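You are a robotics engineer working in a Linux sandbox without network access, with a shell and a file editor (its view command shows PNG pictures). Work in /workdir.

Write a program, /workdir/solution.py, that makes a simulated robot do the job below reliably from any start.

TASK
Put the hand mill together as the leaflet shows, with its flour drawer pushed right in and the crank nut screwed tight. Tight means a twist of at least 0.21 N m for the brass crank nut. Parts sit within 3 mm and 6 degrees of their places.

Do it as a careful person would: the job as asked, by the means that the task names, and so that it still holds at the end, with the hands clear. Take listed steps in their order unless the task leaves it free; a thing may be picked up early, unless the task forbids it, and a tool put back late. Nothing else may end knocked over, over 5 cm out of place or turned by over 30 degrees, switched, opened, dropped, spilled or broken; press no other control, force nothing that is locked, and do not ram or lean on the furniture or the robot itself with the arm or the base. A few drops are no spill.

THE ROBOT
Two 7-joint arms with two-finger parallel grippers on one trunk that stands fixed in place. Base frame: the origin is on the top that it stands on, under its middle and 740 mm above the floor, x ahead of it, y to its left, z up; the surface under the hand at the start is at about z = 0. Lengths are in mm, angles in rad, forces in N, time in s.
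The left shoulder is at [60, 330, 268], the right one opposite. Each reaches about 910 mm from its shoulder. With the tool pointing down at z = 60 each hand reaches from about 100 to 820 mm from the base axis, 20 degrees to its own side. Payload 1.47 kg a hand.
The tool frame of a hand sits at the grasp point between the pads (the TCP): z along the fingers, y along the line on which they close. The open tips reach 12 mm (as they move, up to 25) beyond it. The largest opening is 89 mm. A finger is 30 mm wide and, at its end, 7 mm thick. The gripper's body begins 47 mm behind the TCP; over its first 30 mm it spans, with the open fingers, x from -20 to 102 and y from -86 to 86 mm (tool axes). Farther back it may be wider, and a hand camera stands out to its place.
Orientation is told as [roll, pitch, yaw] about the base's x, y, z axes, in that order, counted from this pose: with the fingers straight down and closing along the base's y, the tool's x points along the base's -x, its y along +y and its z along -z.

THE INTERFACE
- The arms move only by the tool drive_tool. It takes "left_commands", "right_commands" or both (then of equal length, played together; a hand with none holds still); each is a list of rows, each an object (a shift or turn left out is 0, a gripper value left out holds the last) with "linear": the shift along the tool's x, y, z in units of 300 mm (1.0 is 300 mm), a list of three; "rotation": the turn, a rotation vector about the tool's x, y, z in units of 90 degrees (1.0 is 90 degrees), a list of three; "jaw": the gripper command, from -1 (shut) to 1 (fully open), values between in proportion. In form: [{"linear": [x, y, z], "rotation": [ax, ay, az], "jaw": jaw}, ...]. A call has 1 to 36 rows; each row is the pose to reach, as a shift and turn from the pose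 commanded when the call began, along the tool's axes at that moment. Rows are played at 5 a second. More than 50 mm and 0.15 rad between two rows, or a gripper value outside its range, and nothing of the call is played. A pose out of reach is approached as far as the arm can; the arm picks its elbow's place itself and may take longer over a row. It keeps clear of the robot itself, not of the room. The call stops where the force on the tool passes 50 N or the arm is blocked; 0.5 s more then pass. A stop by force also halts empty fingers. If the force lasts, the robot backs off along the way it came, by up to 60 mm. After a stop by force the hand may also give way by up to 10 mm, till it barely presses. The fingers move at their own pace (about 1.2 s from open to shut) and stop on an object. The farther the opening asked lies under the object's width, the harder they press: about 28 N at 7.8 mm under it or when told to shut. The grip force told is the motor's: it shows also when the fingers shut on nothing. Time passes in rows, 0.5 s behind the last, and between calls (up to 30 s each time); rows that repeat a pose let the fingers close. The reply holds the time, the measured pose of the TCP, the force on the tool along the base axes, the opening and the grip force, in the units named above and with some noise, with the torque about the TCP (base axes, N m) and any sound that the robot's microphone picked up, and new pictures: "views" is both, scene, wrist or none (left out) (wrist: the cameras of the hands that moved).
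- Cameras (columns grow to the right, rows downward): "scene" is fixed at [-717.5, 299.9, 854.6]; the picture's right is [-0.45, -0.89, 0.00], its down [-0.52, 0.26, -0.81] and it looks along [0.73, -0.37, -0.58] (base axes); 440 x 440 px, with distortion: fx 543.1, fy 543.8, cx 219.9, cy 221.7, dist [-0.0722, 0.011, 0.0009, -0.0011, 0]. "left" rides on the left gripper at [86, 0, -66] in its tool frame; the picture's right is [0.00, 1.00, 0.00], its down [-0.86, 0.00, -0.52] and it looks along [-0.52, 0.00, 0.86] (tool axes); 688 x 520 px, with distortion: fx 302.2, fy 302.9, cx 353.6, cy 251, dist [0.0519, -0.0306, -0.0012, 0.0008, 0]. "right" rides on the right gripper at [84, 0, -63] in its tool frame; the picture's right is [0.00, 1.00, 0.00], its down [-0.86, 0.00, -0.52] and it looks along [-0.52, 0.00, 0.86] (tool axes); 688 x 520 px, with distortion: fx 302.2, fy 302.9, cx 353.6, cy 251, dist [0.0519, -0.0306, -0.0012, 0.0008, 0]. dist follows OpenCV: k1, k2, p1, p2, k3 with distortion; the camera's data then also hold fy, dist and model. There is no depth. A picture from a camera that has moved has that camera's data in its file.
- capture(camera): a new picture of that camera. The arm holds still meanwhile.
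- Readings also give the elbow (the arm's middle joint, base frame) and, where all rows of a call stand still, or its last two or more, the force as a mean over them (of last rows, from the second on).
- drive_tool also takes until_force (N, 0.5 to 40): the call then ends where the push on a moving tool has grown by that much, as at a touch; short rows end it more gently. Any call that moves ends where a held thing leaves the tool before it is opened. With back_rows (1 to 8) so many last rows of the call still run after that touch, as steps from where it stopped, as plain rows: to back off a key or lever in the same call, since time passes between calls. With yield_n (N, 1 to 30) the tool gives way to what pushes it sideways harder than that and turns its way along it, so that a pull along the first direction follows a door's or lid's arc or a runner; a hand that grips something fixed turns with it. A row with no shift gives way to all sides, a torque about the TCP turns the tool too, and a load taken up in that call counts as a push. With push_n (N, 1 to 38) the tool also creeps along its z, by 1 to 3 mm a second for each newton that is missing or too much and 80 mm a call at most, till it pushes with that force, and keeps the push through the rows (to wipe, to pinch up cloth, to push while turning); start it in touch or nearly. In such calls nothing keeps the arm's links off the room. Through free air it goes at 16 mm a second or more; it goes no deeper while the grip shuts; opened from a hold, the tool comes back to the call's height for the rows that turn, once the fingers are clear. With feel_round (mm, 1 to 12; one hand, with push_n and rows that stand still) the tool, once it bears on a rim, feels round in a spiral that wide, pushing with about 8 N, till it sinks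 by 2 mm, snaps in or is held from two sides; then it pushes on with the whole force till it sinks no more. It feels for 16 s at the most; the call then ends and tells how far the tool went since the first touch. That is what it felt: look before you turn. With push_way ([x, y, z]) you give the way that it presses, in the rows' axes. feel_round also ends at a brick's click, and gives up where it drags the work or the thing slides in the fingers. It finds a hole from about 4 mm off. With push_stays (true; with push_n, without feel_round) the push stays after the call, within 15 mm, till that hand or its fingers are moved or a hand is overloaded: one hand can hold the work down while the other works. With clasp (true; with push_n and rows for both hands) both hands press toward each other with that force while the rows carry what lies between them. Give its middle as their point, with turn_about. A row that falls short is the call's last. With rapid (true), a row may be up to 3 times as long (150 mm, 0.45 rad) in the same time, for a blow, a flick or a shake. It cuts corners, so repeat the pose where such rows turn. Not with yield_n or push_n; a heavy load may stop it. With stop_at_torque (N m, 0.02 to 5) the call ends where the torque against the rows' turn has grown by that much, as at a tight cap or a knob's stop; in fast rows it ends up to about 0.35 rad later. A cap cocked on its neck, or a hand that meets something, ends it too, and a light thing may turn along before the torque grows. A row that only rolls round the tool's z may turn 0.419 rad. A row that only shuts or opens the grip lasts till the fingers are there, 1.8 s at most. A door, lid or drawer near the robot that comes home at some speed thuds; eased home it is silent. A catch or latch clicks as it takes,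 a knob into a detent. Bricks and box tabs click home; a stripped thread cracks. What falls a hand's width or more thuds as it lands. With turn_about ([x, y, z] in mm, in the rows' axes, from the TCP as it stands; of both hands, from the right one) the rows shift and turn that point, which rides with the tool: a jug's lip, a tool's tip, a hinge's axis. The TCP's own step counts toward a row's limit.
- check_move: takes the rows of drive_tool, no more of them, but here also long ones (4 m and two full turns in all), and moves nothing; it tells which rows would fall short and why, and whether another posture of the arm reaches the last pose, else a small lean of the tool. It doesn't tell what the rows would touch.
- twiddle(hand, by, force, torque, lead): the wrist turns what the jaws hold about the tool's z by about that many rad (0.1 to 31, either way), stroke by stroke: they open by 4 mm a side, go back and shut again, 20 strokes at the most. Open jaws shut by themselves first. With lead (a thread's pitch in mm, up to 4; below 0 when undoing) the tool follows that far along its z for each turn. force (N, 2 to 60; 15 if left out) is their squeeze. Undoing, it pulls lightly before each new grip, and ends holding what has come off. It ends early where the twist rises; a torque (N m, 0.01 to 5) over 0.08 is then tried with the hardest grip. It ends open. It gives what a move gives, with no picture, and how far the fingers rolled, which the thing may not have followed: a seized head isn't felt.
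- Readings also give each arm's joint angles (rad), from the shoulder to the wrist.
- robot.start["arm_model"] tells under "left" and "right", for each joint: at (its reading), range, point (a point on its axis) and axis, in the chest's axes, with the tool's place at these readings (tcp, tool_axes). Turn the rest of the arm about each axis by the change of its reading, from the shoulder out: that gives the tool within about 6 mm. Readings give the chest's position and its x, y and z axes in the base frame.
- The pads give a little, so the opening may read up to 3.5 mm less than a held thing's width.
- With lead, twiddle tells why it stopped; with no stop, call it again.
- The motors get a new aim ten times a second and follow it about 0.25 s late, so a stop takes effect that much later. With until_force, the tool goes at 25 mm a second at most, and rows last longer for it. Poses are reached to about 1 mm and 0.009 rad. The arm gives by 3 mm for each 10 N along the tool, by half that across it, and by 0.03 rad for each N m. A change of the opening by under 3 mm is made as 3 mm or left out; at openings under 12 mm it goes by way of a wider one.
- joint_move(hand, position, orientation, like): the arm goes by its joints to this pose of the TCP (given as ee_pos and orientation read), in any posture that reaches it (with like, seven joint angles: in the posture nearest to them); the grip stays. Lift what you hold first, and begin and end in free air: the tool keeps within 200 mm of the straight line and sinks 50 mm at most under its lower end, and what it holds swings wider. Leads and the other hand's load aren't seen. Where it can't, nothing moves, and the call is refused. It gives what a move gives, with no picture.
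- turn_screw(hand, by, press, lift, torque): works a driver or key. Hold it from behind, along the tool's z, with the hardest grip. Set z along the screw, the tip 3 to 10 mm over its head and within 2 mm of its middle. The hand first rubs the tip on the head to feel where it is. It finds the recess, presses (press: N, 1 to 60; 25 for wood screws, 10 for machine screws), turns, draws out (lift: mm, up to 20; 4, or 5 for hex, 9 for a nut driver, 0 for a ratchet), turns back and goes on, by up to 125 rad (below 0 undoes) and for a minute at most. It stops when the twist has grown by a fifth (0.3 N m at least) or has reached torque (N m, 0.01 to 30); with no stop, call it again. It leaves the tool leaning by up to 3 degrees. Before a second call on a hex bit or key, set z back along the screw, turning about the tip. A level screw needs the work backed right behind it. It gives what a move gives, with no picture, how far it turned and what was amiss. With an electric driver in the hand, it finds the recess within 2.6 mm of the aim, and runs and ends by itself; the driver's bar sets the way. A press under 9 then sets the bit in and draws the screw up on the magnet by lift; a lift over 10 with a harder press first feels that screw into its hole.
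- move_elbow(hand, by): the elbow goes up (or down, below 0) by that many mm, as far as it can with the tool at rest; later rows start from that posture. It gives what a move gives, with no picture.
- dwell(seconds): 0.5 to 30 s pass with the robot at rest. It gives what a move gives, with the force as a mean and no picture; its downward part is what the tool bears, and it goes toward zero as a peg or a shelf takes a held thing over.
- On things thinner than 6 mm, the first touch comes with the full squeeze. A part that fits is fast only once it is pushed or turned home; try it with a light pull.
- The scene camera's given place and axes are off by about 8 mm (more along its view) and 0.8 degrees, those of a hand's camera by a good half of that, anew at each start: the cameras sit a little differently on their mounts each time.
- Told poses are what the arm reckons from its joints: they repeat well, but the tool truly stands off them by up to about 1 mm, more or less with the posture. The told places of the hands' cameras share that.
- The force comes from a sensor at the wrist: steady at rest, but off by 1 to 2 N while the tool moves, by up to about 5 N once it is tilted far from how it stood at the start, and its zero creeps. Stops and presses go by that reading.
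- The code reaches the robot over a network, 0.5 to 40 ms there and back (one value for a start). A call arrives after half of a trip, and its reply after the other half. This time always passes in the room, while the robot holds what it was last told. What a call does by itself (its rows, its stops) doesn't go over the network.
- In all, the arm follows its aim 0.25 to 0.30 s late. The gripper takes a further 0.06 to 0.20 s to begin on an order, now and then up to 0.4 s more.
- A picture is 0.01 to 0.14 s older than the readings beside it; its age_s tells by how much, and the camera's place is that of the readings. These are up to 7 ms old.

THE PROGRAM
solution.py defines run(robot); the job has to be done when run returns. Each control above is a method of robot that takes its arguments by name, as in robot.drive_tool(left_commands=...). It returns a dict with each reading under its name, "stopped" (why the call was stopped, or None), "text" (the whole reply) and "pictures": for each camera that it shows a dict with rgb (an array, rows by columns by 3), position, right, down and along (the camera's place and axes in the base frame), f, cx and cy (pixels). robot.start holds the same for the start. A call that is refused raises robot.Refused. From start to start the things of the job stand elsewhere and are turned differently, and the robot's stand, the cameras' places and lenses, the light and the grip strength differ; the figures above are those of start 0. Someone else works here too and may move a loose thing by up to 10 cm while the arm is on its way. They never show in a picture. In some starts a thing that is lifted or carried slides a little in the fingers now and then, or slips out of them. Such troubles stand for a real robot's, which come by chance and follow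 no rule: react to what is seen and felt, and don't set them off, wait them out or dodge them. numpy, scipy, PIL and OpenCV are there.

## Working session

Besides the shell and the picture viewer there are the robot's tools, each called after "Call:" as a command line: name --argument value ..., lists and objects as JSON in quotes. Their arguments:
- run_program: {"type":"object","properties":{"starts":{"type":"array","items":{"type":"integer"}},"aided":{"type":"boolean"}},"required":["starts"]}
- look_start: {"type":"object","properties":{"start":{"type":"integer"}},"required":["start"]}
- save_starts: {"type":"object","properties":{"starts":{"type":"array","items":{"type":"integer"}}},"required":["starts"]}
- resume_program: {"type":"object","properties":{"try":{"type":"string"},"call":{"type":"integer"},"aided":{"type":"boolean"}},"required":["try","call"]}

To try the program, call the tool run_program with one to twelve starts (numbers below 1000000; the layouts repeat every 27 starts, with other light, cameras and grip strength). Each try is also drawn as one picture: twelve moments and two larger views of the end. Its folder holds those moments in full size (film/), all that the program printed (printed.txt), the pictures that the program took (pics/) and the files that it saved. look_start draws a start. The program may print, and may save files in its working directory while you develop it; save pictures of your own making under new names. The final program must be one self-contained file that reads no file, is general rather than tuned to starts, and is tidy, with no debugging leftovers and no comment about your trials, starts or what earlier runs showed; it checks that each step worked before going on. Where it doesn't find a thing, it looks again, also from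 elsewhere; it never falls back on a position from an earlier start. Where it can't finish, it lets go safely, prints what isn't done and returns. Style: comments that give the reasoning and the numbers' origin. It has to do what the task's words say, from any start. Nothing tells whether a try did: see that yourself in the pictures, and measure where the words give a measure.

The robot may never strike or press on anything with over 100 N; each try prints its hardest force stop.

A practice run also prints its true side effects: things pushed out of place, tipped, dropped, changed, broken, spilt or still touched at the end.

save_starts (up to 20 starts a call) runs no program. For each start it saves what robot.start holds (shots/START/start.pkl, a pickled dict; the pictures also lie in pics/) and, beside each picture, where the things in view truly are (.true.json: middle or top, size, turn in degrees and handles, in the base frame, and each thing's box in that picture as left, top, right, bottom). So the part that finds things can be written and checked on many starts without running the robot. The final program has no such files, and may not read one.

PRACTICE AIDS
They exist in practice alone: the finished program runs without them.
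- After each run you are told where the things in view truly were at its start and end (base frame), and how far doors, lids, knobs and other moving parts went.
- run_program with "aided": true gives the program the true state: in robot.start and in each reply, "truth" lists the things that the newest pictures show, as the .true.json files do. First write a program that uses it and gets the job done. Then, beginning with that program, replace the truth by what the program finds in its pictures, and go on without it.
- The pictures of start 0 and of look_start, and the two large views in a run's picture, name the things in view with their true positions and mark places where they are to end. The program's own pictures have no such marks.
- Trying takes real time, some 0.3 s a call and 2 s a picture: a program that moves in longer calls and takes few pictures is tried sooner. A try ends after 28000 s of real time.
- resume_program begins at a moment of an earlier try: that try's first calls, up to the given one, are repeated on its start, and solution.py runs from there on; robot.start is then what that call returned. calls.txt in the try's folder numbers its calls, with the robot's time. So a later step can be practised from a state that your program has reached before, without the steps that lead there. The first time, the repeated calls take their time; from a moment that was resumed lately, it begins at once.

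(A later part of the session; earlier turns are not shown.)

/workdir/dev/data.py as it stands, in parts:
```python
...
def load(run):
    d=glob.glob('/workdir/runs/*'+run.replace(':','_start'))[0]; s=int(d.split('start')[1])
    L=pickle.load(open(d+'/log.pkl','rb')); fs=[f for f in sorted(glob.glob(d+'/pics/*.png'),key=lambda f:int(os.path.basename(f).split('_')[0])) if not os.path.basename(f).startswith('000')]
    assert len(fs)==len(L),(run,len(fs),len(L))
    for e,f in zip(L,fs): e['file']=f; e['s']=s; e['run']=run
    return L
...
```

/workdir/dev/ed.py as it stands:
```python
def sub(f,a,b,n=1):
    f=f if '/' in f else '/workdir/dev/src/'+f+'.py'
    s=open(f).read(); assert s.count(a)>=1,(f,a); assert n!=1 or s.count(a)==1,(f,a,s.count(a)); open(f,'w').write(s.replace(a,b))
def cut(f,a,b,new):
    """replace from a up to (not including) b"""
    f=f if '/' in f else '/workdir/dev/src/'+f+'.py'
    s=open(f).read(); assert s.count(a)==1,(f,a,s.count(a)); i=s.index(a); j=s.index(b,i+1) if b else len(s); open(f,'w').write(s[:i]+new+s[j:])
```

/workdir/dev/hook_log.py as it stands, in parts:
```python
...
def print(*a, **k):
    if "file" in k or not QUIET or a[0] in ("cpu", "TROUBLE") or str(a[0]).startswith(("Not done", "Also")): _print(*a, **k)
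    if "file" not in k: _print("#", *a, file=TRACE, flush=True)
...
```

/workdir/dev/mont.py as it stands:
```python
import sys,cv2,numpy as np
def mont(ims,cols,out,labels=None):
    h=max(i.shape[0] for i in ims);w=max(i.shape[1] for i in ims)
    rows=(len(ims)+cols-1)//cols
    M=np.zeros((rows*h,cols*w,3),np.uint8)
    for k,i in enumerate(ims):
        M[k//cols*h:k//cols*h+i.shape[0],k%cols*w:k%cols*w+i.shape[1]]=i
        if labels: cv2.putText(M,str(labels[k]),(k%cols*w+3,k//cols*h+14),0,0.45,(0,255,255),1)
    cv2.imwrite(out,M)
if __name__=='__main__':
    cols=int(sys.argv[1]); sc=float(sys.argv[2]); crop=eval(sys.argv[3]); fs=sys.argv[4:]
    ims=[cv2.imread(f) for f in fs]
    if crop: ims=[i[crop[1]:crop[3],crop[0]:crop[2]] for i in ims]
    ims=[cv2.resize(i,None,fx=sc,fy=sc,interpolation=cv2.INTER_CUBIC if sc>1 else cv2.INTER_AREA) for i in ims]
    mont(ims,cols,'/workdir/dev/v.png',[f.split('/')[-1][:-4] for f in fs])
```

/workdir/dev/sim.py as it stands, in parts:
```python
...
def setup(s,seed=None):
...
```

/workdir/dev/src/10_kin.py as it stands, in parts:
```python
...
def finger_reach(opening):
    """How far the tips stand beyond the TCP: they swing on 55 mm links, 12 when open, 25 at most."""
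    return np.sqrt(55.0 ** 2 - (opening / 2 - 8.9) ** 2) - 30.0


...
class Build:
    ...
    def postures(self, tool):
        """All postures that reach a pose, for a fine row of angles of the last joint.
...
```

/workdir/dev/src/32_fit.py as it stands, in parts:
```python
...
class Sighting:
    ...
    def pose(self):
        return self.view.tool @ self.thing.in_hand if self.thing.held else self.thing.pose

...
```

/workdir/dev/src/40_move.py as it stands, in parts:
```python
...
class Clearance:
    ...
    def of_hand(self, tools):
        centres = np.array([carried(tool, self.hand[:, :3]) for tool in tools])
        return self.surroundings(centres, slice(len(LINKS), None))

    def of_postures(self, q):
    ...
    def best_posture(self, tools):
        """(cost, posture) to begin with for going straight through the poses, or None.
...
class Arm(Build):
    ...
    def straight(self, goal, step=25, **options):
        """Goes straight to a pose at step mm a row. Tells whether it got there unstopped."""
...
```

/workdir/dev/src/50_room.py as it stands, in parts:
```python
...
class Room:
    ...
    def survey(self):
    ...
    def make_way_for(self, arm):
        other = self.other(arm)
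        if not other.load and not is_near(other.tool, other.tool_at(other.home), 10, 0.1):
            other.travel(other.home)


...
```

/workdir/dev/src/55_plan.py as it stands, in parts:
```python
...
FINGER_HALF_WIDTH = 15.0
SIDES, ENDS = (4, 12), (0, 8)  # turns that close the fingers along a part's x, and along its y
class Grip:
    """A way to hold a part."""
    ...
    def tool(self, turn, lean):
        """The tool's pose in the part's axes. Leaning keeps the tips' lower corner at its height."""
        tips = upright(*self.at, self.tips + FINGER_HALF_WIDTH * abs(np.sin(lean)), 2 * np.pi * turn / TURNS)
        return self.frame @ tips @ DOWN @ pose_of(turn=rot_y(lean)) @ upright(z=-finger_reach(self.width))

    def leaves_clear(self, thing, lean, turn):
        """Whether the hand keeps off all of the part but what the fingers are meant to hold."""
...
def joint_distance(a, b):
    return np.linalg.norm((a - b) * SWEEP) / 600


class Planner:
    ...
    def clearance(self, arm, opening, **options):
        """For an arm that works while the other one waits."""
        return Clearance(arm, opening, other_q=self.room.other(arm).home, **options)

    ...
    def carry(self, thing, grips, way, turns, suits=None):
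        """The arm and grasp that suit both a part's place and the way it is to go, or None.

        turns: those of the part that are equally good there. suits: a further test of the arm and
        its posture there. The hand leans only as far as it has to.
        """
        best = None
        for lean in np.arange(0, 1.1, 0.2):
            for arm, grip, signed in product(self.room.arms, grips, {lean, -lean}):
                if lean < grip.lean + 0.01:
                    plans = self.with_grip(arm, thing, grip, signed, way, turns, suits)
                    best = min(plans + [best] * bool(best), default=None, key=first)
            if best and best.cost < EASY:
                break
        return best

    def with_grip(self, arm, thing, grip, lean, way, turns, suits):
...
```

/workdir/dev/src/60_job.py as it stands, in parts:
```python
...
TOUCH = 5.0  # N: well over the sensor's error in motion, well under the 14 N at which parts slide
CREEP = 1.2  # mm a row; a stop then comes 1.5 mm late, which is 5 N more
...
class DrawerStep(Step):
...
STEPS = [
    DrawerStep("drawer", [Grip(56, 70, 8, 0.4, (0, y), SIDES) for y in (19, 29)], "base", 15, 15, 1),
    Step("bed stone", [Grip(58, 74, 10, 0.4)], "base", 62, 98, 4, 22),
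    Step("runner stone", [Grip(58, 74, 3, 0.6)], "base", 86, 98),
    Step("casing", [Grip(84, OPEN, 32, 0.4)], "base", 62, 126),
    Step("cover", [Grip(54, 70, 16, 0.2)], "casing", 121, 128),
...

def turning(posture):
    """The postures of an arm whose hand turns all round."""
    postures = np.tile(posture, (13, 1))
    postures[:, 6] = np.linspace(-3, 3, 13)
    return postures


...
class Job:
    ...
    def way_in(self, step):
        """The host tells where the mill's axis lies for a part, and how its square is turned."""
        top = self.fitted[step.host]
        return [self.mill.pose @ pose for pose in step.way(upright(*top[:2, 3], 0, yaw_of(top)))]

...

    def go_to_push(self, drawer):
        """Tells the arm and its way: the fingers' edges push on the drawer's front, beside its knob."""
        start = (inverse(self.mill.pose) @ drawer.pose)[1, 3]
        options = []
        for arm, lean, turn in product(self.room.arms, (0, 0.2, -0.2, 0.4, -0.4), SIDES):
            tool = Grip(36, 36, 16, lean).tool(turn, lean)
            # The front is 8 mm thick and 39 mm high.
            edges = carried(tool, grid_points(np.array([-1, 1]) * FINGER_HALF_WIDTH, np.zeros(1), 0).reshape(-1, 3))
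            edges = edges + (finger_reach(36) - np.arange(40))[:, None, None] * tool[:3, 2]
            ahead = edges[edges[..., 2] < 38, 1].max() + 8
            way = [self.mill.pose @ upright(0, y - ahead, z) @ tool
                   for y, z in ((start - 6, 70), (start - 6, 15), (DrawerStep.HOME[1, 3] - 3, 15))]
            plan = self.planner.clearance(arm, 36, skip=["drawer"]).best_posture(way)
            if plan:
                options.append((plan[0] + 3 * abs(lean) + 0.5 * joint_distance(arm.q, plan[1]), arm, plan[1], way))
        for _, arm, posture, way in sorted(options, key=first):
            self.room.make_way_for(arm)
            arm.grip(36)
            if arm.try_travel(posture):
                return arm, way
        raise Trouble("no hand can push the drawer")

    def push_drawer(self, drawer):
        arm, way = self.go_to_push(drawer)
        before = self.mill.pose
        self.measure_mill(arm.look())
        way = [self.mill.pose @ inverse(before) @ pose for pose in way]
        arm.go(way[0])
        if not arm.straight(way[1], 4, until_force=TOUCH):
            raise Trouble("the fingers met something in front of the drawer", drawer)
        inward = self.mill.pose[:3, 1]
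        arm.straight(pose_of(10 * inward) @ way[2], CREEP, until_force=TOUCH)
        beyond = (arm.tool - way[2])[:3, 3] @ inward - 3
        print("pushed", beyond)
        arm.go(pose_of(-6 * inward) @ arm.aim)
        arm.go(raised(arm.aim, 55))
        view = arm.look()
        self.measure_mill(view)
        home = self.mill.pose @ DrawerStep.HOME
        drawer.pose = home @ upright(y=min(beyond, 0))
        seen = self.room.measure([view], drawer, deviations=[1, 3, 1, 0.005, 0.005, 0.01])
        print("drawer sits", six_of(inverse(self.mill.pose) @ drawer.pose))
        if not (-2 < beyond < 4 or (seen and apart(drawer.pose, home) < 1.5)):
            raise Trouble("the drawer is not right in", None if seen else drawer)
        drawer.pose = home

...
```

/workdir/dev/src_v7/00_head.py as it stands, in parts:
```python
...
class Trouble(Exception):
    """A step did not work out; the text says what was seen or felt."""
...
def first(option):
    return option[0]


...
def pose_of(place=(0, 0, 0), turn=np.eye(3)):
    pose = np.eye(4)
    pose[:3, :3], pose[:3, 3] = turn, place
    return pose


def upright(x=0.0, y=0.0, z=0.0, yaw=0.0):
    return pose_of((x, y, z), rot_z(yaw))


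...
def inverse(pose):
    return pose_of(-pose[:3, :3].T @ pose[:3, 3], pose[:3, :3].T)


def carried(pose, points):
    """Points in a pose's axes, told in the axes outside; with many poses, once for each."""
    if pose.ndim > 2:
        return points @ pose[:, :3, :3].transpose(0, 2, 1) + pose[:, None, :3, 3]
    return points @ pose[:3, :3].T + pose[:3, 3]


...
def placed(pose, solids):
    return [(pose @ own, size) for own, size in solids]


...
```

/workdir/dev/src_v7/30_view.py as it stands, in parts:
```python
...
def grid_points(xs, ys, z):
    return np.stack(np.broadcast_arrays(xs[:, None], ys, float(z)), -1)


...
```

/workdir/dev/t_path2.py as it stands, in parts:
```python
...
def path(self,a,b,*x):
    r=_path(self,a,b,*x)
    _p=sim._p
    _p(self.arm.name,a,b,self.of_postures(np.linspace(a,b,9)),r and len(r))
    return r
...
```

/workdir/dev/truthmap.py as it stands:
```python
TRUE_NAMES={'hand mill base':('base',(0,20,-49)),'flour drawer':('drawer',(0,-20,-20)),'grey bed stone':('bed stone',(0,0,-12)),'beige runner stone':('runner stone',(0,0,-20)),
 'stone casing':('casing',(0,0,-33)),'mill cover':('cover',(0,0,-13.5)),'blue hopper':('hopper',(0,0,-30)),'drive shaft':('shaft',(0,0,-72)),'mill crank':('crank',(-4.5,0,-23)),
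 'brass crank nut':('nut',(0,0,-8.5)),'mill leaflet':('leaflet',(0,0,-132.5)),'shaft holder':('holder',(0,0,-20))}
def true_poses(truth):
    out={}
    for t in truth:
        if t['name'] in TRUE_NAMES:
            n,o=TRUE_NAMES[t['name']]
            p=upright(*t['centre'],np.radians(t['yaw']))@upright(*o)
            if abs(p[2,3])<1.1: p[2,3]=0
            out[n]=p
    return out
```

```bash
cd /workdir/dev; head -20 common.py; diff src_v7/55_plan.py src/55_plan.py; diff src_v7/10_kin.py src/10_kin.py; diff src_v6/40_move.py src_v7/40_move.py; for r in ../runs/*/; do for s in 15 17; do ls -d $r*_$s $r/$s $r/start$s 2>/dev/null; done; done; ls ../runs | tail -3; ls ../runs/030*; cat tr.sh
```

```text
import sys,glob,pickle,json,time,os; sys.path.insert(0,'/workdir/dev')
exec(''.join(open(f).read() for f in sorted(glob.glob('/workdir/dev/src/*.py'))))
from mont import mont
np.set_printoptions(suppress=True,linewidth=200,precision=2)
class FakeRobot:
    def __init__(s,start): s.start=start
def truth_of(s):
    T={}
    for c in ('scene','left','right'):
        for t in json.load(open(f'/workdir/shots/{s%27}/pics/000_{c}.true.json'))['things']: T[t['name']]=t
    return T
def tool_of(d,n): return pose_of(d[n+'_ee_pos'],Rotation.from_euler('xyz',d[n+'_orientation']).as_matrix())@DOWN
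def view_of(d,mounts,n=None,bare=False):
    n=n or list(d['pictures'])[0]
    tool=tool_of(d,n); h=hand_spheres(d[n+'_grip_width'])
    if bare: h=h[:0]
    return View(d['pictures'][n],tool,mounts[n],(carried(tool,h[:,:3]),h[:,3]))
def draw(sightings,scale=3,pad=25,gain=1.0):
    v=sightings[0].view
    px=np.concatenate([s.expected(s.pose)[0] for s in sightings if len(s.edges)] or [np.array([[344,260.]])])
15c15
<     def __init__(self, width, opening, tips, lean, at=(0, 0), turns=range(TURNS)):
---
>     def __init__(self, width, opening, tips, lean, at=(0, 0), turns=range(TURNS), frame=np.eye(4)):
17c17,18
<         the part's foot; lean: the most that the hand may lean; turns: in 16ths of a circle."""
---
>         the part's foot; lean: the most that the hand may lean; turns: in 16ths of a circle; frame:
>         that in which all this counts, in the part's axes."""
19c20
<         self.lean, self.at, self.turns = lean, at, turns
---
>         self.lean, self.at, self.turns, self.frame = lean, at, turns, frame
21d21
<         self.level = np.eye(4)  # the frame in which all this counts, in the part's axes
26c26
<         return self.level @ tips @ DOWN @ pose_of(turn=rot_y(lean)) @ upright(z=-finger_reach(self.width))
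---
>         return self.frame @ tips @ DOWN @ pose_of(turn=rot_y(lean)) @ upright(z=-finger_reach(self.width))
41,42c41,42
< def equal_turns(count, level=np.eye(4)):
<     return [level @ upright(yaw=2 * np.pi * k / count) @ inverse(level) for k in range(count)]
---
> def equal_turns(count):
>     return [upright(yaw=2 * np.pi * k / count) for k in range(count)]
48a49,52
> def way_along(tool):
>     return [tool @ upright(z=-75), tool]
> 
> 
52c56
<     return [raised(tool, max(110 - tool[2, 3], 60)), tool]
---
>     return way_along(tool) if thing.fallen else [raised(tool, max(110 - tool[2, 3], 60)), tool]
63a68,70
>     def failures(self, tool):
>         return sum(is_near(tool, failed, 15, 0.5) for failed in self.failed)
> 
96c103
<             failures = sum(is_near(thing.pose @ grasp, tool, 15, 0.5) for tool in self.failed)
---
>             failures = self.failures(thing.pose @ grasp)
124a125,129
>     def posture_near(self, q, tool):
>         """The posture in which a short straight move from q reaches a pose; q if none does."""
>         options = self.postures(tool)
>         return options[cdist([q], options).argmin()] if len(options) else q
> 
12c12
< def outline_points(solids):
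---
> def outline_points(solids, corners=None):
17c17
<             angles = np.linspace(0, 2 * np.pi, 10 if radius > 15 else 4, endpoint=False)
---
>             angles = np.linspace(0, 2 * np.pi, corners or (10 if radius > 15 else 4), endpoint=False)
029_start26
030_start25
030_start26
../runs/030_start25:
calls.txt
film
film.png
log.pkl
pics
printed.txt
solution.py
trace.txt

../runs/030_start26:
calls.txt
film
film.png
log.pkl
pics
printed.txt
solution.py
trace.txt
#!/bin/bash
# tr.sh RUN:START [regex]  : comment lines, stops and push texts
d=$(ls -d /workdir/runs/*${1/:/_start}); grep -E "${2:-^#|stopped|TEXT|Error|Trouble}" $d/trace.txt | sed -E "s/right joints allow[^|]*//; s/left joints allow[^|]*//; s/ +/ /g; s/the commanded pose[^{]*//; s/play<straight<//; s/\{'until_force': [0-9.]+\}//" | cut -c1-${3:-210}
```

```bash
cd /workdir/dev; export OMP_NUM_THREADS=1 OPENBLAS_NUM_THREADS=1; ls -d ../runs/*start15 ../runs/*start17; for d in ../runs/*start15 ../runs/*start17; do echo $d; grep -h "plan drawer\|Not done" $d/trace.txt $d/printed.txt 2>/dev/null | head -3; done; cat > /tmp/t15.py <<'E'
import sys; sys.path.insert(0,'/workdir/dev')
import sim; from sim import *
for s in (15,17):
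    job,rb,TP=setup(s); job.room.survey(); step=STEPS[0]; th=job.things['drawer']
    way=job.way_in(step); print([p[:3,3].round() for p in way])
    for arm in job.room.arms:
        for grip in step.grips[:1]:
            for lean in (0,.2,-.2,.4,-.4):
                for turn in grip.turns:
                    g=grip.tool(turn,lean)
                    if not grip.leaves_clear(th,lean,turn): continue
                    cl=job.planner.clearance(arm,grip.release,load=placed(inverse(g),th.solids),skip=['drawer'],load_skip=['base','crank'])
                    tools=[p@g for p in way]; out=[]
                    for t in tools:
                        q=arm.postures(t); out.append((len(q),round(float(cl.of_postures(q).max())) if len(q) else None))
                    print(s,arm.name,lean,turn,cl.of_hand(tools).round(),out)
E
python3 /tmp/t15.py
```

```text
../runs/019_start15
../runs/021_start17
../runs/022_start17
../runs/019_start15
../runs/021_start17
# plan drawer (np.float64(5.4), 'right', np.float64(0.2), array([ 0.89, -0.38,  0.02,  2.77,  0.23,  0.87, -2.29])) False
# plan drawer (np.float64(5.1), 'right', np.float64(0.2), array([ 1.19, -0.07, -0.27,  2.48,  0.2 ,  0.85, -2.25])) False
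# plan drawer None None
../runs/022_start17
# plan drawer (np.float64(5.4), 'right', np.float64(0.2), array([ 0.89, -0.38,  0.02,  2.77,  0.23,  0.87, -2.29])) False
# Not done: drawer, bed stone, runner stone, casing, cover, hopper, shaft, crank, nut (the right hand was held up on its way).
Not done: drawer, bed stone, runner stone, casing, cover, hopper, shaft, crank, nut (the right hand was held up on its way).
[array([ 182., -330.,   65.]), array([ 182., -330.,   15.]), array([ 203., -319.,   15.])]
15 right 0 4 [40.  9.  9.] [(156, -30), (144, -29), (152, -14)]
15 right 0 12 [40.  9. -6.] [(134, 8), (126, 8), (136, -6)]
15 right 0.2 4 [40. 10.  5.] [(190, -14), (152, -15), (184, 3)]
15 right -0.2 12 [ 28. -10. -24.] [(178, 16), (136, -10), (174, -24)]
15 right 0.4 4 [39. 10. -2.] [(233, 5), (224, 4), (222, -2)]
15 right -0.4 12 [  7. -28. -20.] [(235, 7), (230, -28), (228, -20)]
15 left 0 4 [-31. -30. -15.] [(71, -87), (63, -64), (63, -45)]
15 left 0 12 [-12.   7.  -6.] [(66, -87), (62, -64), (64, -45)]
15 left 0.2 4 [-24. -16.   2.] [(69, -43), (67, -16), (65, 2)]
15 left -0.2 12 [  5. -10. -24.] [(68, -43), (62, -16), (68, -24)]
15 left 0.4 4 [-19.   3.  -2.] [(76, -19), (71, 3), (75, -2)]
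15 left -0.4 12 [  7. -28. -20.] [(69, 7), (71, -28), (69, -20)]
[array([ 180., -335.,   65.]), array([ 180., -335.,   15.]), array([ 196., -319.,   15.])]
17 right 0 4 [40.  9.  9.] [(156, -10), (134, -9), (152, -3)]
17 right 0 12 [40.  9. -6.] [(134, 8), (116, 9), (136, -6)]
17 right 0.2 4 [40. 10.  5.] [(169, -4), (148, -4), (162, 5)]
17 right -0.2 12 [ 28. -10. -24.] [(151, 17), (132, -10), (145, -24)]
17 right 0.4 4 [39. 10. -2.] [(231, 8), (204, 7), (215, -2)]
17 right -0.4 12 [  7. -28. -20.] [(225, 7), (214, -28), (224, -20)]
17 left 0 4 [-15. -10.  -4.] [(66, -91), (62, -68), (65, -52)]
17 left 0 12 [-16.   8.  -6.] [(73, -91), (61, -68), (65, -52)]
17 left 0.2 4 [-25.  -5.   5.] [(72, -53), (71, -24), (66, -7)]
17 left -0.2 12 [  0. -10. -24.] [(71, -53), (70, -24), (71, -24)]
17 left 0.4 4 [-23.   6.  -2.] [(79, -23), (78, 6), (76, -2)]
17 left -0.4 12 [  7. -28. -20.] [(77, -1), (79, -28), (76, -20)]
```

```bash
cd /workdir/dev; export OMP_NUM_THREADS=1 OPENBLAS_NUM_THREADS=1; diff src_v6/60_job.py src_v7/60_job.py | grep -i "drawer\|-120\|143"; for v in 3 4 5 6 7; do grep -h "DrawerStep(\"drawer\"\|upright(0, -143\|link == 6)), np.flatnonzero(link <= 1" src_v$v/*.py; done; cat > /tmp/t15.py <<'E'
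import sys; sys.path.insert(0,'/workdir/dev')
import sim; from sim import *
for s in (15,17):
    job,rb,TP=setup(s); job.room.survey(); step=STEPS[0]; th=job.things['drawer']
    way=job.way_in(step); way.append(way[-1]@upright(y=-5))
    for arm in job.room.arms[:1]:
        for grip in step.grips:
            for lean in (.2,.3,.4,.5):
                for turn in (4,):
                    g=grip.tool(turn,lean)
                    cl=job.planner.clearance(arm,grip.release,load=placed(inverse(g),th.solids),skip=['drawer'],load_skip=['base','crank'])
                    tools=[p@g for p in way]; out=[]
                    for t in tools:
                        q=arm.postures(t); out.append((len(q),round(float(cl.of_postures(q).max())) if len(q) else None))
                    print(s,arm.name,grip.at,lean,grip.leaves_clear(th,lean,turn),cl.of_hand(tools).round(),out)
E
python3 /tmp/t15.py
```

```text
        return [upright(0, -143, 65), upright(0, -143, self.seat), upright(0, -120, self.seat)]
    DrawerStep("drawer", [Grip(56, 70, 8, 0.4, (0, y), SIDES) for y in (19, 29)], "base", 15, 15, 1),
        return [upright(0, -143, 65), upright(0, -143, self.seat), upright(0, -120, self.seat)]
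    DrawerStep("drawer", [Grip(56, 70, 8, 0.4, (0, y), SIDES) for y in (19, 29)], "base", 15, 15, 1),
        return [upright(0, -143, 65), upright(0, -143, self.seat), upright(0, -120, self.seat)]
    DrawerStep("drawer", [Grip(56, 70, 8, 0.4, (0, y), SIDES) for y in (19, 29)], "base", 15, 15, 1),
        self.own_pairs = [(np.flatnonzero(big & (link == 6)), np.flatnonzero(link <= 1), 24),
        return [upright(0, -143, 65), upright(0, -143, self.seat), upright(0, -120, self.seat)]
    DrawerStep("drawer", [Grip(56, 70, 8, 0.4, (0, y), SIDES) for y in (19, 29)], "base", 15, 15, 1),
        self.own_pairs = [(np.flatnonzero(big & (link == 6)), np.flatnonzero(link <= 1), 24),
        return [upright(0, -143, 65), upright(0, -143, self.seat), upright(0, -120, self.seat)]
    DrawerStep("drawer", [Grip(56, 70, 8, 0.4, (0, y), SIDES) for y in (19, 29)], "base", 15, 15, 1),
15 right (0, 19) 0.2 True [40. 10.  5. 10.] [(190, -14), (152, -15), (184, 3), (178, -1)]
15 right (0, 19) 0.3 True [39. 10.  1.  6.] [(228, -5), (197, -5), (220, 1), (219, 6)]
15 right (0, 19) 0.4 True [39. 10. -2.  3.] [(233, 5), (224, 4), (222, -2), (218, 3)]
15 right (0, 19) 0.5 True [38.  8. -7. -5.] [(230, 16), (222, 8), (220, -7), (219, -5)]
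15 right (0, 29) 0.2 True [31. 10. -4.  0.] [(206, -6), (166, -7), (202, -4), (196, 0)]
15 right (0, 29) 0.3 True [30. 10. -6. -3.] [(228, 3), (216, 3), (218, -6), (218, -3)]
15 right (0, 29) 0.4 True [30. 10. -8. -7.] [(231, 13), (221, 10), (219, -8), (219, -7)]
15 right (0, 29) 0.5 True [ 30.  -0. -10.  -8.] [(229, 16), (221, 0), (216, -10), (215, -8)]
17 right (0, 19) 0.2 True [40. 10.  5. 10.] [(169, -4), (148, -4), (162, 5), (154, 4)]
17 right (0, 19) 0.3 True [39. 10.  1.  6.] [(203, 1), (170, 1), (197, 1), (189, 6)]
17 right (0, 19) 0.4 True [39. 10. -2.  3.] [(231, 8), (204, 7), (215, -2), (212, 3)]
17 right (0, 19) 0.5 True [38.  8. -7. -5.] [(226, 16), (216, 8), (215, -7), (216, -5)]
17 right (0, 29) 0.2 True [31. 10. -4.  0.] [(183, 0), (146, 0), (175, -4), (169, 0)]
17 right (0, 29) 0.3 True [30. 10. -6. -3.] [(223, 6), (184, 6), (215, -6), (209, -3)]
17 right (0, 29) 0.4 True [30. 10. -8. -7.] [(226, 14), (217, 10), (215, -8), (213, -7)]
17 right (0, 29) 0.5 True [ 30.  -0. -10.  -8.] [(224, 17), (216, 0), (215, -10), (212, -8)]
```

Call:
save_starts --starts '[42,44,69,71]'

```text
shots/42: start.pkl, pics/000_scene.true.json, pics/000_right.true.json, pics/000_left.true.json
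shots/44: start.pkl, pics/000_scene.true.json, pics/000_right.true.json, pics/000_left.true.json
shots/69: start.pkl, pics/000_scene.true.json, pics/000_right.true.json, pics/000_left.true.json
shots/71: start.pkl, pics/000_scene.true.json, pics/000_right.true.json, pics/000_left.true.json
```

```bash
cd /workdir/dev; cat > /tmp/t.py <<'E'
import pickle,json,numpy as np
for s in (15,42,69,17,44,71,0,1,2):
    st=pickle.load(open(f'/workdir/shots/{s}/start.pkl','rb'))
    T={}
    for c in ('scene','left','right'):
        for t in json.load(open(f'/workdir/shots/{s}/pics/000_{c}.true.json'))['things']: T[t['name']]=t
    b=T['hand mill base']
    print(s,st['chest position'],st['arm_model']['right']['point'][0],st['arm_model']['left']['point'][0],b['centre'],b['yaw'],st['right_ee_pos'])
E
sleep 20; python3 /tmp/t.py
```

```text
15 [-0.1, -0.1, 267.9] [60.0, -330.0, 0.0] [60.0, 330.0, 0.0] [291.0, -272.0, 49.0] -62.0 [464.8, -398.2, 322.7]
42 [0.1, 0.0, 268.1] [60.0, -330.0, 0.0] [60.0, 330.0, 0.0] [291.0, -272.0, 49.0] -62.0 [390.9, -313.3, 345.5]
69 [-0.0, 0.1, 268.0] [60.0, -330.0, 0.0] [60.0, 330.0, 0.0] [291.0, -272.0, 49.0] -62.0 [343.4, -310.0, 353.6]
17 [0.1, 0.1, 268.1] [60.0, -330.0, 0.0] [60.0, 330.0, 0.0] [268.0, -250.0, 49.0] -46.0 [396.5, -318.3, 292.5]
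44 [0.1, -0.1, 268.0] [60.0, -330.0, 0.0] [60.0, 330.0, 0.0] [268.0, -250.0, 49.0] -46.0 [329.9, -211.7, 355.7]
71 [-0.1, -0.0, 268.0] [60.0, -330.0, 0.0] [60.0, 330.0, 0.0] [268.0, -250.0, 49.0] -46.0 [524.9, -358.1, 284.0]
0 [0.1, 0.1, 268.2] [60.0, -330.0, 0.0] [60.0, 330.0, 0.0] [188.0, -224.0, 49.0] -126.0 [453.8, -401.5, 317.8]
1 [-0.1, 0.3, 268.0] [60.0, -330.0, 0.0] [60.0, 330.0, 0.0] [430.0, 124.0, 49.0] 52.0 [462.8, 15.6, 353.1]
2 [0.1, -0.2, 267.9] [60.0, -330.0, 0.0] [60.0, 330.0, 0.0] [291.0, -352.0, 49.0] -21.0 [209.8, -701.2, 311.2]
```

```bash
cd /workdir/dev; export OMP_NUM_THREADS=1 OPENBLAS_NUM_THREADS=1; sed -i 's/upright(0, -120, self.seat)\]/upright(0, -126, self.seat)]/' src/60_job.py; (python3 sim.py -v 15 2>&1 | cut -c1-150 | head -8 &); python3 sim.py -v 17 2>&1 | cut -c1-150| head -8; sleep 10
```

```text
    plan drawer (np.float64(6.1), 'right', np.float64(0.4), array([ 2.53, -1.45, -1.36,  2.41, -0.97,  1.8 , -1.99])) False
    apron -2.299187019553713
    TROUBLE drawer no hand can push the drawer
    TROUBLE drawer no hand can push the drawer
    TROUBLE drawer no hand can push the drawer
    TROUBLE drawer no hand can push the drawer
    TROUBLE drawer no hand can push the drawer
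    Not done: drawer, bed stone, runner stone, casing, cover, hopper, shaft, crank, nut (no hand can push the drawer).
    plan drawer (np.float64(5.9), 'right', np.float64(0.4), array([ 0.98, -0.26, -0.2 ,  2.67,  0.31,  1.  , -2.44])) False
    apron -2.2994398537034897
    TROUBLE drawer no hand can push the drawer
    TROUBLE drawer no hand can push the drawer
    TROUBLE drawer no hand can push the drawer
    TROUBLE drawer no hand can push the drawer
    TROUBLE drawer no hand can push the drawer
    Not done: drawer, bed stone, runner stone, casing, cover, hopper, shaft, crank, nut (no hand can push the drawer).
```

```bash
cd /workdir/dev; export OMP_NUM_THREADS=1 OPENBLAS_NUM_THREADS=1; sed -i "s#glob.glob('/workdir/dev/src/\*.py')#glob.glob('/workdir/dev/'+os.environ.get('SRC','src')+'/*.py')#" common.py; (SRC=src_v5 python3 sim.py -v 17 2>&1 | cut -c1-150 | head -4 &); SRC=src_v7 python3 sim.py -v 17 2>&1 | cut -c1-150| head -4; sleep 5; ./tr.sh 022:17 | head -30; ./tr.sh 019:15 | head -20
```

```text
    plan drawer (np.float64(5.4), 'right', np.float64(0.2), array([ 0.89, -0.39,  0.02,  2.78,  0.23,  0.87, -2.29])) False
    apron -2.296191683231932
    pushed 7.002034326567404
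    drawer sits [  0.  -70.2  15.    0.    0.    0. ]
    plan drawer None None
    TROUBLE drawer no hand can get at the drawer
    plan drawer None None
    TROUBLE drawer no hand can get at the drawer
# found base [ 284. -235. 0.] (array([1.3, 1.2, 0. ]), 'tilt', 0, 0)
# found drawer [184. -90. 0.] (array([0.7, 1.2, 0. ]), 'tilt', 0, 0)
# found bed stone [ 591. -157. 0.] (array([-0.3, 1.2, 0. ]), 'tilt', 0, 0)
# found runner stone [ 425. -359. 0.] (array([0.7, 2.3, 0. ]), 'tilt', 0, 0)
# found casing [372. -8. 0.] (array([0.3, 0.5, 0. ]), 'tilt', 0, 0)
# found cover [156. 36. 0.] (array([ 0.8, 0.4, -0.5]), 'tilt', 0, 0)
# found hopper [ 430. -165. 0.] (array([0.3, 1. , 0. ]), 'tilt', 0, 0)
# found holder [ 676. -358. 0.] (array([0.5, 2.1, 0. ]), 'tilt', 0, 0)
# found crank [343. 183. 0.] (array([ 0.1, -0.1, 0. ]), 'tilt', 0, 0)
# found nut [ 578. -260. 0.] (array([ 1.2, 1.9, -0.5]), 'tilt', 0, 0)
# found leaflet [656. 14. 0.] (array([ 2.3, 2.4, -0.5]), 'tilt', 0, 0)
# plan drawer (np.float64(5.4), 'right', np.float64(0.2), array([ 0.89, -0.38, 0.02, 2.77, 0.23, 0.87, -2.29])) False
# m measure_standing drawer 1.0 [-0.8 0.2 -0.5] [ 0. 0. -0.]
# m measure_held drawer 0.68 [-0.2 -0.1 0.7] [-0. -0. 0.]
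# m measure_held drawer 0.56 [0. 0. 0.] [-0. -0. -0.]
# m measure_standing base 1.0 [ 0.2 -0.7 -0.8] [ 0. 0. -0.]
46 t=99.2 r fit_drawer<advance 12  aim [ 196.7 -317.6 43.4] off [ 0. 0.2 -3.1] [-0. -2. 4.] F [-0.5 -0.3 1.6] M [ 0.07 -0.02 0.02] w 56.0 stopped in row 10 (right hand): touch 
# apron 0.7070876038928304
# m measure_standing base 0.88 [ 0.2 -0.4 0.5] [ 0. -0. -0.]
# pushed 7.334275262240496
# TROUBLE drawer the right hand was held up on its way
# m recover base 0.91 [-0.5 -0.4 0.3] [-0. -0. -0.]
# m recover runner stone 0.9 [-1. -0.8 0.2] [ 0. -0. 0.01]
# m recover casing 1.0 [0.6 0.2 0. ] [-0. 0. 0.]
# m recover cover 0.66 [ 2. -6.5 -0. ] [ 0. -0. -0.]
# m recover hopper 0.9 [-1. -0.4 -0.3] [ 0. -0. -0.]
# m measure_standing base 0.94 [ 0.3 -1. 0.6] [ 0. -0. 0.01]
# pushed 6.740408591552958
# TROUBLE drawer the right hand was held up on its way
# m recover base 0.85 [-0.3 1. -0.9] [-0. 0. -0.]
# missing: []
# cpu []
# cpu 1 calls 17 pics 8
```

```bash
cd /workdir/dev; ./tr.sh 022:17 '^(4[6-9]|5[0-9]|6[0-9]) ' 260 | head -24
```

```text
46 t=99.2 r fit_drawer<advance 12  aim [ 196.7 -317.6 43.4] off [ 0. 0.2 -3.1] [-0. -2. 4.] F [-0.5 -0.3 1.6] M [ 0.07 -0.02 0.02] w 56.0 stopped in row 10 (right hand): touch 
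47 t=100.0 r go<fit_drawer 1 aim [ 196.7 -317.6 47.1] off [ 0.4 0.1 -0.1] [ 2. -2. -6.] F [ 0. 0.3 -0.3] M [-0.04 -0.01 0.01] w 56.0 
48 t=104.5 r fit_drawer<advance 20  aim [ 213.4 -301.8 47.1] off [ 0.1 -0.4 0.6] [ 2. -2. -6.] F [-0.1 0. -0.4] M [-0.01 -0.02 0. ] w 56.0 
49 t=105.7 r play<grip<let_go<fit_drawer 1 aim [ 213.4 -301.8 47.1] off [ 0.2 -0.3 0.6] [ 2. -2. -6.] F [-0.2 0. -0.1] M [-0.01 -0.02 0. ] w 64.8 
50 t=107.4 r go<let_go 6 aim [ 213.4 -301.8 107.1] off [ 0.5 -0.4 -0.2] [ 2. -4. -6.] F [-0.1 0.3 -0.3] M [-0.04 -0.01 -0.02] w 64.8 
51 t=108.8 r play<grip<go_to_push<push_drawer 1 aim [ 213.4 -301.8 107.1] off [ 0.3 -0.4 -0. ] [ 3. 5. -5.] F [-0.3 0.3 -0.1] M [-0.03 -0.05 0. ] w 36.0 
52 t=109.7 r leg<<genexpr><try_travel<go_to_push 0 aim [ 176.3 -336.9 113.3] off [-0.3 0.4 0.6] [-1. -1. 2.] F [-0.1 0.4 -0.1] M [-0.05 -0.02 0.02] w 36.0 
54 t=110.5 r go<push_drawer 1 aim [ 176.1 -337.3 113.7] off [-0.3 0.3 -0.1] [-1. -1. 2.] F [ 0. 0.1 -0.1] M [-0.02 0. 0. ] w 36.0 
55 t=111.6 r push_drawer<advance 14  aim [ 176.1 -337.3 58.7] off [ 19.9 0.1 -45.3] [-1. -1. 2.] F [0. 0.1 0.1] M [-0.01 0. 0. ] w 36.0 {'right hand out of reach, approached as far as the arm can': "row 3 (row 3: the arm would meet the robot's body; short by 6
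56 t=119.4 r push_drawer<advance 36  aim [ 207.2 -307.9 58.7] off [ 19.4 0.2 -45.4] [-1. -1. 2.] F [-0.2 -0.1 -0.1] M [ 0.01 -0.02 0. ] w 36.0 
57 t=123.3 r push_drawer<advance 17  aim [ 221.9 -294. 58.7] off [ 18.7 -0. -45. ] [-1. -1. 2.] F [-0.2 0.2 0. ] M [-0.03 -0.03 0. ] w 36.0 
58 t=124.0 r go<push_drawer 1 aim [ 217.5 -298.1 58.7] off [ 18.6 -0.2 -45.1] [ 1. -1. 2.] F [-0.1 0. 0.1] M [ 0.01 -0.02 0. ] w 36.0 
59 t=125.4 r play<grip<recover<_recover2 1 aim [ 217.9 -298. 107.5] off [-0. 0. 0.1] [0. 0. 0.] F [0.1 0.1 0.1] M [ 0. 0.01 -0.01] w 64.8 
60 t=128.9 r rise<recover 13  aim [ 217.9 -298. 182.5] off [ 0.4 -0. -0.5] [-2. -2. 0.] F [ 0. 0. -0.1] M [ 0. 0. -0.01] w 64.8 
61 t=131.9 r leg<look_round<recover<_recover2 0 aim [ 217.5 -298.3 183. ] off [-0.2 -0.1 -0.5] [-3. 1. -2.] F [-0.1 0. -0.1] M [-0.01 -0.02 0.01] w 64.8 
63 t=134.3 r leg<look_round<recover<_recover2 0 aim [ 217.4 -298.1 183.4] off [ 0.2 -0.1 0.1] [2. 1. 0.] F [-0.2 0.2 -0.4] M [-0.04 0. 0.02] w 64.8 
65 t=136.8 r leg<look_round<recover<_recover2 0 aim [ 217.1 -298.4 183.5] off [-0.2 -0.4 0.3] [ 2. -3. -1.] F [ 0.2 0.1 -0.1] M [-0.04 0.03 -0.01] w 64.8 
67 t=139.3 r leg<look_round<recover<_recover2 0 aim [ 217.1 -298.1 183.1] off [0.2 0.1 0.1] [-2. -3. -3.] F [-0.2 0.2 0.1] M [-0.01 -0.03 0. ] w 64.8 
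69 t=141.2 r play<grip<go_to_push<push_drawer 1 aim [ 217.1 -298.1 183.1] off [0.2 0. 0. ] [-4. -3. -2.] F [-0.2 0.1 0.1] M [ 0. -0.02 0.01] w 36.0 
```

```bash
cd /workdir/dev; export OMP_NUM_THREADS=1 OPENBLAS_NUM_THREADS=1; cat > /tmp/t15.py <<'E'
import sys; sys.path.insert(0,'/workdir/dev')
import sim; from sim import *
for s in (15,17):
    job,rb,TP=setup(s); job.room.survey(); step=STEPS[0]; th=job.things['drawer']
    way=job.way_in(step)
    for arm in job.room.arms[:1]:
        for grip in [Grip(56,70,t,0.4,(0,19),SIDES) for t in (8,14)]:
            for turn,lean in ((4,.2),(4,.4),(4,.6),(12,0),(12,-.2)):
                    g=grip.tool(turn,lean)
                    cl=job.planner.clearance(arm,grip.release,load=placed(inverse(g),th.solids),skip=['drawer'],load_skip=['base','crank'])
                    tools=[p@g for p in way]; out=[]
                    for t in tools:
                        q=arm.postures(t); out.append(round(float(cl.of_postures(q).max())) if len(q) else None)
                    print(s,arm.name,grip.tips,turn,lean,grip.leaves_clear(th,lean,turn),out,(lambda p:p and round(p[0],1))(cl.best_posture(tools)))
    print('push')
    for arm in job.room.arms:
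      for tips in (16,26):
        for turn,lean in ((4,0),(4,.2),(4,.4),(4,.6),(4,.8),(12,0),(12,-.2),(12,-.4),(12,-.6)):
            tool = Grip(36, 36, tips, lean).tool(turn, lean)
            edges = carried(tool, grid_points(np.array([-1, 1]) * FINGER_HALF_WIDTH, np.zeros(1), 0).reshape(-1, 3))
            edges = edges + (finger_reach(36) - np.arange(40))[:, None, None] * tool[:3, 2]
            ahead = edges[edges[..., 2] < 38, 1].max() + 8
            cl=job.planner.clearance(arm, 36, skip=["drawer"]); out=[]
            for y in (-132,-120,-110,-100,-90,-80,-73):
                q=arm.postures(job.mill.pose @ upright(0, y - ahead, 15) @ tool); out.append(round(float(cl.of_postures(q).max())) if len(q) else None)
            if max(out)>0: print(s,arm.name,tips,turn,lean,round(ahead),out)
E
python3 /tmp/t15.py
```

```text
15 right 8 4 0.2 True [-14, -15, -2] None
15 right 8 4 0.4 True [5, 4, 4] 3.0
15 right 8 4 0.6 True [16, -4, -15] None
15 right 8 12 0 True [8, 8, -2] None
15 right 8 12 -0.2 True [16, -10, -24] None
15 right 14 4 0.2 True [-13, -14, -1] None
15 right 14 4 0.4 True [6, 4, 6] 2.8
15 right 14 4 0.6 True [16, 0, -10] None
15 right 14 12 0 True [8, 8, 2] 6.5
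15 right 14 12 -0.2 True [16, -8, -18] None
push
15 right 16 4 0.2 27 [-34, -28, -22, -16, -8, 0, 5]
15 right 16 4 0.4 31 [-23, -15, -8, 0, 8, 10, 4]
15 right 16 4 0.6 35 [-8, 1, 9, 10, 2, -3, -5]
15 right 16 4 0.8 41 [5, 3, -3, -10, -15, -24, -25]
15 right 16 12 0 23 [-16, -7, 1, 9, 10, 5, 3]
15 right 16 12 -0.2 27 [1, 11, 5, -4, -11, -13, -13]
15 right 26 4 0.2 25 [-33, -27, -21, -15, -7, 1, 6]
15 right 26 4 0.4 27 [-20, -12, -4, 4, 12, 10, 4]
15 right 26 4 0.6 28 [-4, 6, 14, 12, 7, 5, 1]
15 right 26 4 0.8 31 [13, 4, -2, -10, -15, -15, -14]
15 right 26 12 0 23 [-16, -7, 1, 9, 18, 14, 8]
15 right 26 12 -0.2 25 [2, 11, 9, 2, -3, -3, -3]
15 right 26 12 -0.4 27 [5, -4, -11, -20, -23, -20, -13]
15 left 16 4 0.4 31 [-24, -16, -9, -1, 7, 10, 4]
15 left 16 4 0.6 35 [-9, 0, 8, 10, 2, -3, -5]
15 left 16 4 0.8 41 [5, 3, -3, -10, -15, -24, -25]
15 left 26 4 0.4 27 [-21, -13, -5, 2, 8, 10, 4]
15 left 26 4 0.6 28 [-7, 0, 7, 12, 7, 5, 1]
15 left 26 4 0.8 31 [9, 4, -2, -10, -15, -15, -14]
17 right 8 4 0.2 True [-4, -4, 3] None
17 right 8 4 0.4 True [8, 7, 4] 3.7
17 right 8 4 0.6 True [17, -4, -15] None
17 right 8 12 0 True [8, 9, -2] None
17 right 8 12 -0.2 True [17, -10, -24] None
17 right 14 4 0.2 True [-5, -3, 4] None
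17 right 14 4 0.4 True [9, 7, 6] 3.7
17 right 14 4 0.6 True [17, 0, -10] None
17 right 14 12 0 True [6, 9, 2] 6.2
17 right 14 12 -0.2 True [17, -8, -18] None
push
17 right 16 4 0.2 27 [-10, -9, -7, -4, -1, 4, 7]
17 right 16 4 0.4 31 [-7, -4, 0, 5, 10, 10, 4]
17 right 16 4 0.6 35 [0, 6, 11, 10, 2, -3, -5]
17 right 16 4 0.8 41 [2, 3, -3, -10, -15, -24, -25]
17 right 16 12 0 23 [-12, -4, 4, 10, 10, 5, 3]
17 right 16 12 -0.2 27 [-1, 10, 5, -4, -11, -13, -13]
17 right 26 4 0.2 25 [-10, -9, -7, -4, 0, 5, 6]
17 right 26 4 0.4 27 [-6, -2, 2, 7, 13, 10, 4]
17 right 26 4 0.6 28 [2, 8, 14, 12, 7, 5, 1]
17 right 26 4 0.8 31 [8, 4, -2, -10, -15, -15, -14]
17 right 26 12 0 23 [-11, -2, 4, 10, 16, 14, 8]
17 right 26 12 -0.2 25 [2, 12, 9, 2, -3, -3, -3]
17 right 26 12 -0.4 27 [5, -4, -11, -20, -23, -20, -13]
17 left 16 4 0.4 31 [-11, -5, -1, 4, 9, 10, 4]
17 left 16 4 0.6 35 [-5, 1, 6, 10, 2, -3, -5]
17 left 16 4 0.8 41 [3, 3, -3, -10, -15, -24, -25]
17 left 26 4 0.4 27 [-15, -9, -6, -1, 5, 10, 4]
17 left 26 4 0.6 28 [-10, -3, 3, 10, 7, 5, 1]
17 left 26 4 0.8 31 [5, 4, -2, -10, -15, -15, -14]
```

```bash
cd /workdir/dev; export OMP_NUM_THREADS=1 OPENBLAS_NUM_THREADS=1; cp -r src src_v8; cat > /tmp/e.py <<'E'
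from ed import *
cut('60_job.py','    def go_to_push(self, drawer):','        for _, arm, posture, way in sorted(options, key=first):\n            self.room.make_way_for(arm)','''    def go_to_push(self, drawer):
        """Tells the arm and its way. Where the robot's own body stands close before the mill, the
        hand begins leaning further over the mill and straightens up as it pushes."""
        start, end = (inverse(self.mill.pose) @ drawer.pose)[1, 3] - 6, DrawerStep.HOME[1, 3] - 3
        options = []
        for further, arm, lean, turn in product((0, 0.4), self.room.arms, (0, 0.2, -0.2, 0.4, -0.4), SIDES):
            stations = (start, 70, lean + further), (start, 15, lean + further), (max(start, end - 9), 15, lean), (end, 15, lean)
            way = [self.mill.pose @ upright(0, y, z) @ pushing(turn, each) for y, z, each in stations]
            plan = self.planner.clearance(arm, 36, skip=["drawer"]).best_posture(way)
            if plan:
                cost = plan[0] + 3 * abs(lean) + 10 * further + 0.5 * joint_distance(arm.q, plan[1])
                options.append((cost, arm, plan[1], way))
''')
sub('60_job.py','''def turning(posture):''','''def pushing(turn, lean):
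    """The tool's pose, in the drawer's axes, with the fingers' edges on its front, either side of
    the knob. lean: toward the mill. The front is 8 mm thick and 39 mm high."""
    lean *= 1 if turn == SIDES[0] else -1
    tool = Grip(36, 36, 22, lean).tool(turn, lean)
    edges = carried(tool, np.array(list(product((FINGER_HALF_WIDTH, -FINGER_HALF_WIDTH), [0], finger_reach(36) - np.arange(40)))))
    return upright(y=-edges[edges[:, 2] < 39, 1].max() - 8) @ tool


def turning(posture):''')
sub('60_job.py','''        if not arm.straight(way[1], 4, until_force=TOUCH):
            raise Trouble("the fingers met something in front of the drawer", drawer)
        inward = self.mill.pose[:3, 1]
        arm.straight(pose_of(10 * inward) @ way[2], CREEP, until_force=TOUCH)
        beyond = (arm.tool - way[2])[:3, 3] @ inward - 3''','''        if not arm.straight(way[1], 4, until_force=TOUCH):
            raise Trouble("the fingers met something in front of the drawer", drawer)
        inward = self.mill.pose[:3, 1]
        if arm.straight(way[2], 2 * CREEP, until_force=TOUCH):
            arm.straight(pose_of(10 * inward) @ way[3], CREEP, until_force=TOUCH)
        beyond = (arm.tool - way[3])[:3, 3] @ inward - 3''')
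sub('60_job.py','''[Grip(56, 70, 8, 0.4, (0, y), SIDES) for y in (19, 29)], "base"''','''[Grip(56, 70, tips, 0.4, (0, y), SIDES) for tips, y in ((8, 19), (8, 29), (14, 19))], "base"''')
sub('55_plan.py','''        turns: those of the part that are equally good there. suits: a further test of the arm and
        its posture there. The hand leans only as far as it has to.''','''        grips: best first. turns: those of the part that are equally good there. suits: a further
        test of the arm and its posture there. The hand leans only as far as it has to.''')
sub('55_plan.py','''                    plans = self.with_grip(arm, thing, grip, signed, way, turns, suits)
''','''                    plans = [plan._replace(cost=plan.cost + 0.3 * grips.index(grip))
                             for plan in self.with_grip(arm, thing, grip, signed, way, turns, suits)]
''')
E
PYTHONPATH=. python3 /tmp/e.py; grep -n "beyond" src/60_job.py; (python3 sim.py -v 15 2>&1 | cut -c1-150 | head -8 &); python3 sim.py -v 17 2>&1 | cut -c1-150| head -8; sleep 6
```

```text
453:        beyond = (arm.tool - way[2])[:3, 3] @ inward - 3
454:        print("pushed", beyond)
460:        drawer.pose = home @ upright(y=min(beyond, 0))
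463:        if not (-2 < beyond < 4 or (seen and apart(drawer.pose, home) < 1.5)):
    plan drawer (np.float64(6.1), 'right', np.float64(0.4), array([ 2.53, -1.45, -1.36,  2.41, -0.97,  1.8 , -1.99])) False
    apron -2.299187019553713
    TROUBLE drawer no hand can push the drawer
    TROUBLE drawer no hand can push the drawer
    TROUBLE drawer no hand can push the drawer
    TROUBLE drawer no hand can push the drawer
    TROUBLE drawer no hand can push the drawer
    Not done: drawer, bed stone, runner stone, casing, cover, hopper, shaft, crank, nut (no hand can push the drawer).
    plan drawer (np.float64(5.9), 'right', np.float64(0.4), array([ 0.98, -0.26, -0.2 ,  2.67,  0.31,  1.  , -2.44])) False
    apron -2.2994398537034897
    TROUBLE drawer no hand can push the drawer
    TROUBLE drawer no hand can push the drawer
    TROUBLE drawer no hand can push the drawer
    TROUBLE drawer no hand can push the drawer
    TROUBLE drawer no hand can push the drawer
    Not done: drawer, bed stone, runner stone, casing, cover, hopper, shaft, crank, nut (no hand can push the drawer).Traceback (most recent call last):
  File "/tmp/e.py", line 2, in <module>
    cut('60_job.py','    def go_to_push(self, drawer):','        for _, arm, posture, way in sorted(options, key=first):\n            self.room.make_way_for(arm)','''    def go_to_push(self, drawer):
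    ~~~^^^^^^^^^^^^^^^^^^^^^^^^^^^^^^^^^^^^^^^^^^^^^^^^^^^^^^^^^^^^^^^^^^^^^^^^^^^^^^^^^^^^^^^^^^^^^^^^^^^^^^^^^^^^^^^^^^^^^^^^^^^^^^^^^^^^^^^^^^^^^^^^^^^^^^^^^^^^^^^^^^^^^^^^^^^^^^^^^^^^^^^^^^^^^^^^
            """Tells the arm and its way. Where the robot's own body stands close before the mill, the
            ^^^^^^^^^^^^^^^^^^^^^^^^^^^^^^^^^^^^^^^^^^^^^^^^^^^^^^^^^^^^^^^^^^^^^^^^^^^^^^^^^^^^^^^^^^
    ...<9 lines>...
                    options.append((cost, arm, plan[1], way))
                    ^^^^^^^^^^^^^^^^^^^^^^^^^^^^^^^^^^^^^^^^^
    ''')
    ^^^^
  File "/workdir/dev/ed.py", line 7, in cut
    s=open(f).read(); assert s.count(a)==1,(f,a,s.count(a)); i=s.index(a); j=s.index(b,i+1) if b else len(s); open(f,'w').write(s[:i]+new+s[j:])
      ~~~~^^^
FileNotFoundError: [Errno 2] No such file or directory: '/workdir/dev/src/60_job.py.py'
```

```bash
cd /workdir/dev; export OMP_NUM_THREADS=1 OPENBLAS_NUM_THREADS=1; sed -i "s/_job\.py'/_job'/; s/_plan\.py'/_plan'/" /tmp/e.py; PYTHONPATH=. python3 /tmp/e.py; grep -n "beyond" src/60_job.py; (python3 sim.py -v 15 2>&1 | cut -c1-150 | head -8 &); python3 sim.py -v 17 2>&1 | cut -c1-150| head -8; sleep 6
```

```text
460:        beyond = (arm.tool - way[3])[:3, 3] @ inward - 3
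461:        print("pushed", beyond)
467:        drawer.pose = home @ upright(y=min(beyond, 0))
470:        if not (-2 < beyond < 4 or (seen and apart(drawer.pose, home) < 1.5)):
    plan drawer (np.float64(6.1), 'right', np.float64(0.4), array([ 2.53, -1.45, -1.36,  2.41, -0.97,  1.8 , -1.99])) False
    apron -2.299187019553713
    pushed 7.000987088986978
    drawer sits [  0.  -70.2  15.    0.    0.    0. ]
    plan bed stone (np.float64(2.9), 'right', np.float64(0.0), array([ 0.05,  0.16,  0.04,  2.21, -0.01,  0.77,  0.  ])) False
    bed stone short -4.0 [0 0 0]
    bed stone sits [-0.   -0.   62.    0.    0.    3.14]
    plan runner stone (np.float64(2.3), 'right', np.float64(0.0), array([-0.58, -0.11,  0.37,  2.53,  0.06,  0.72, -0.34])) False
    plan drawer (np.float64(5.9), 'right', np.float64(0.4), array([ 0.98, -0.26, -0.2 ,  2.67,  0.31,  1.  , -2.44])) False
    apron -2.2994398537034897
    pushed 7.001339954558059
    drawer sits [  0.  -70.2  15.    0.    0.    0. ]
    plan bed stone (np.float64(3.4), 'right', np.float64(0.0), array([ 0.32,  0.42, -0.  ,  1.83,  0.  ,  0.88,  0.38])) False
    bed stone short -4.0 [0 0 0]
    bed stone sits [-0.   -0.   62.   -0.   -0.   -3.14]
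    plan runner stone (np.float64(2.6), 'right', np.float64(0.0), array([-0.46, -0.17,  0.38,  2.58,  0.09,  0.71, -0.5 ])) False
```

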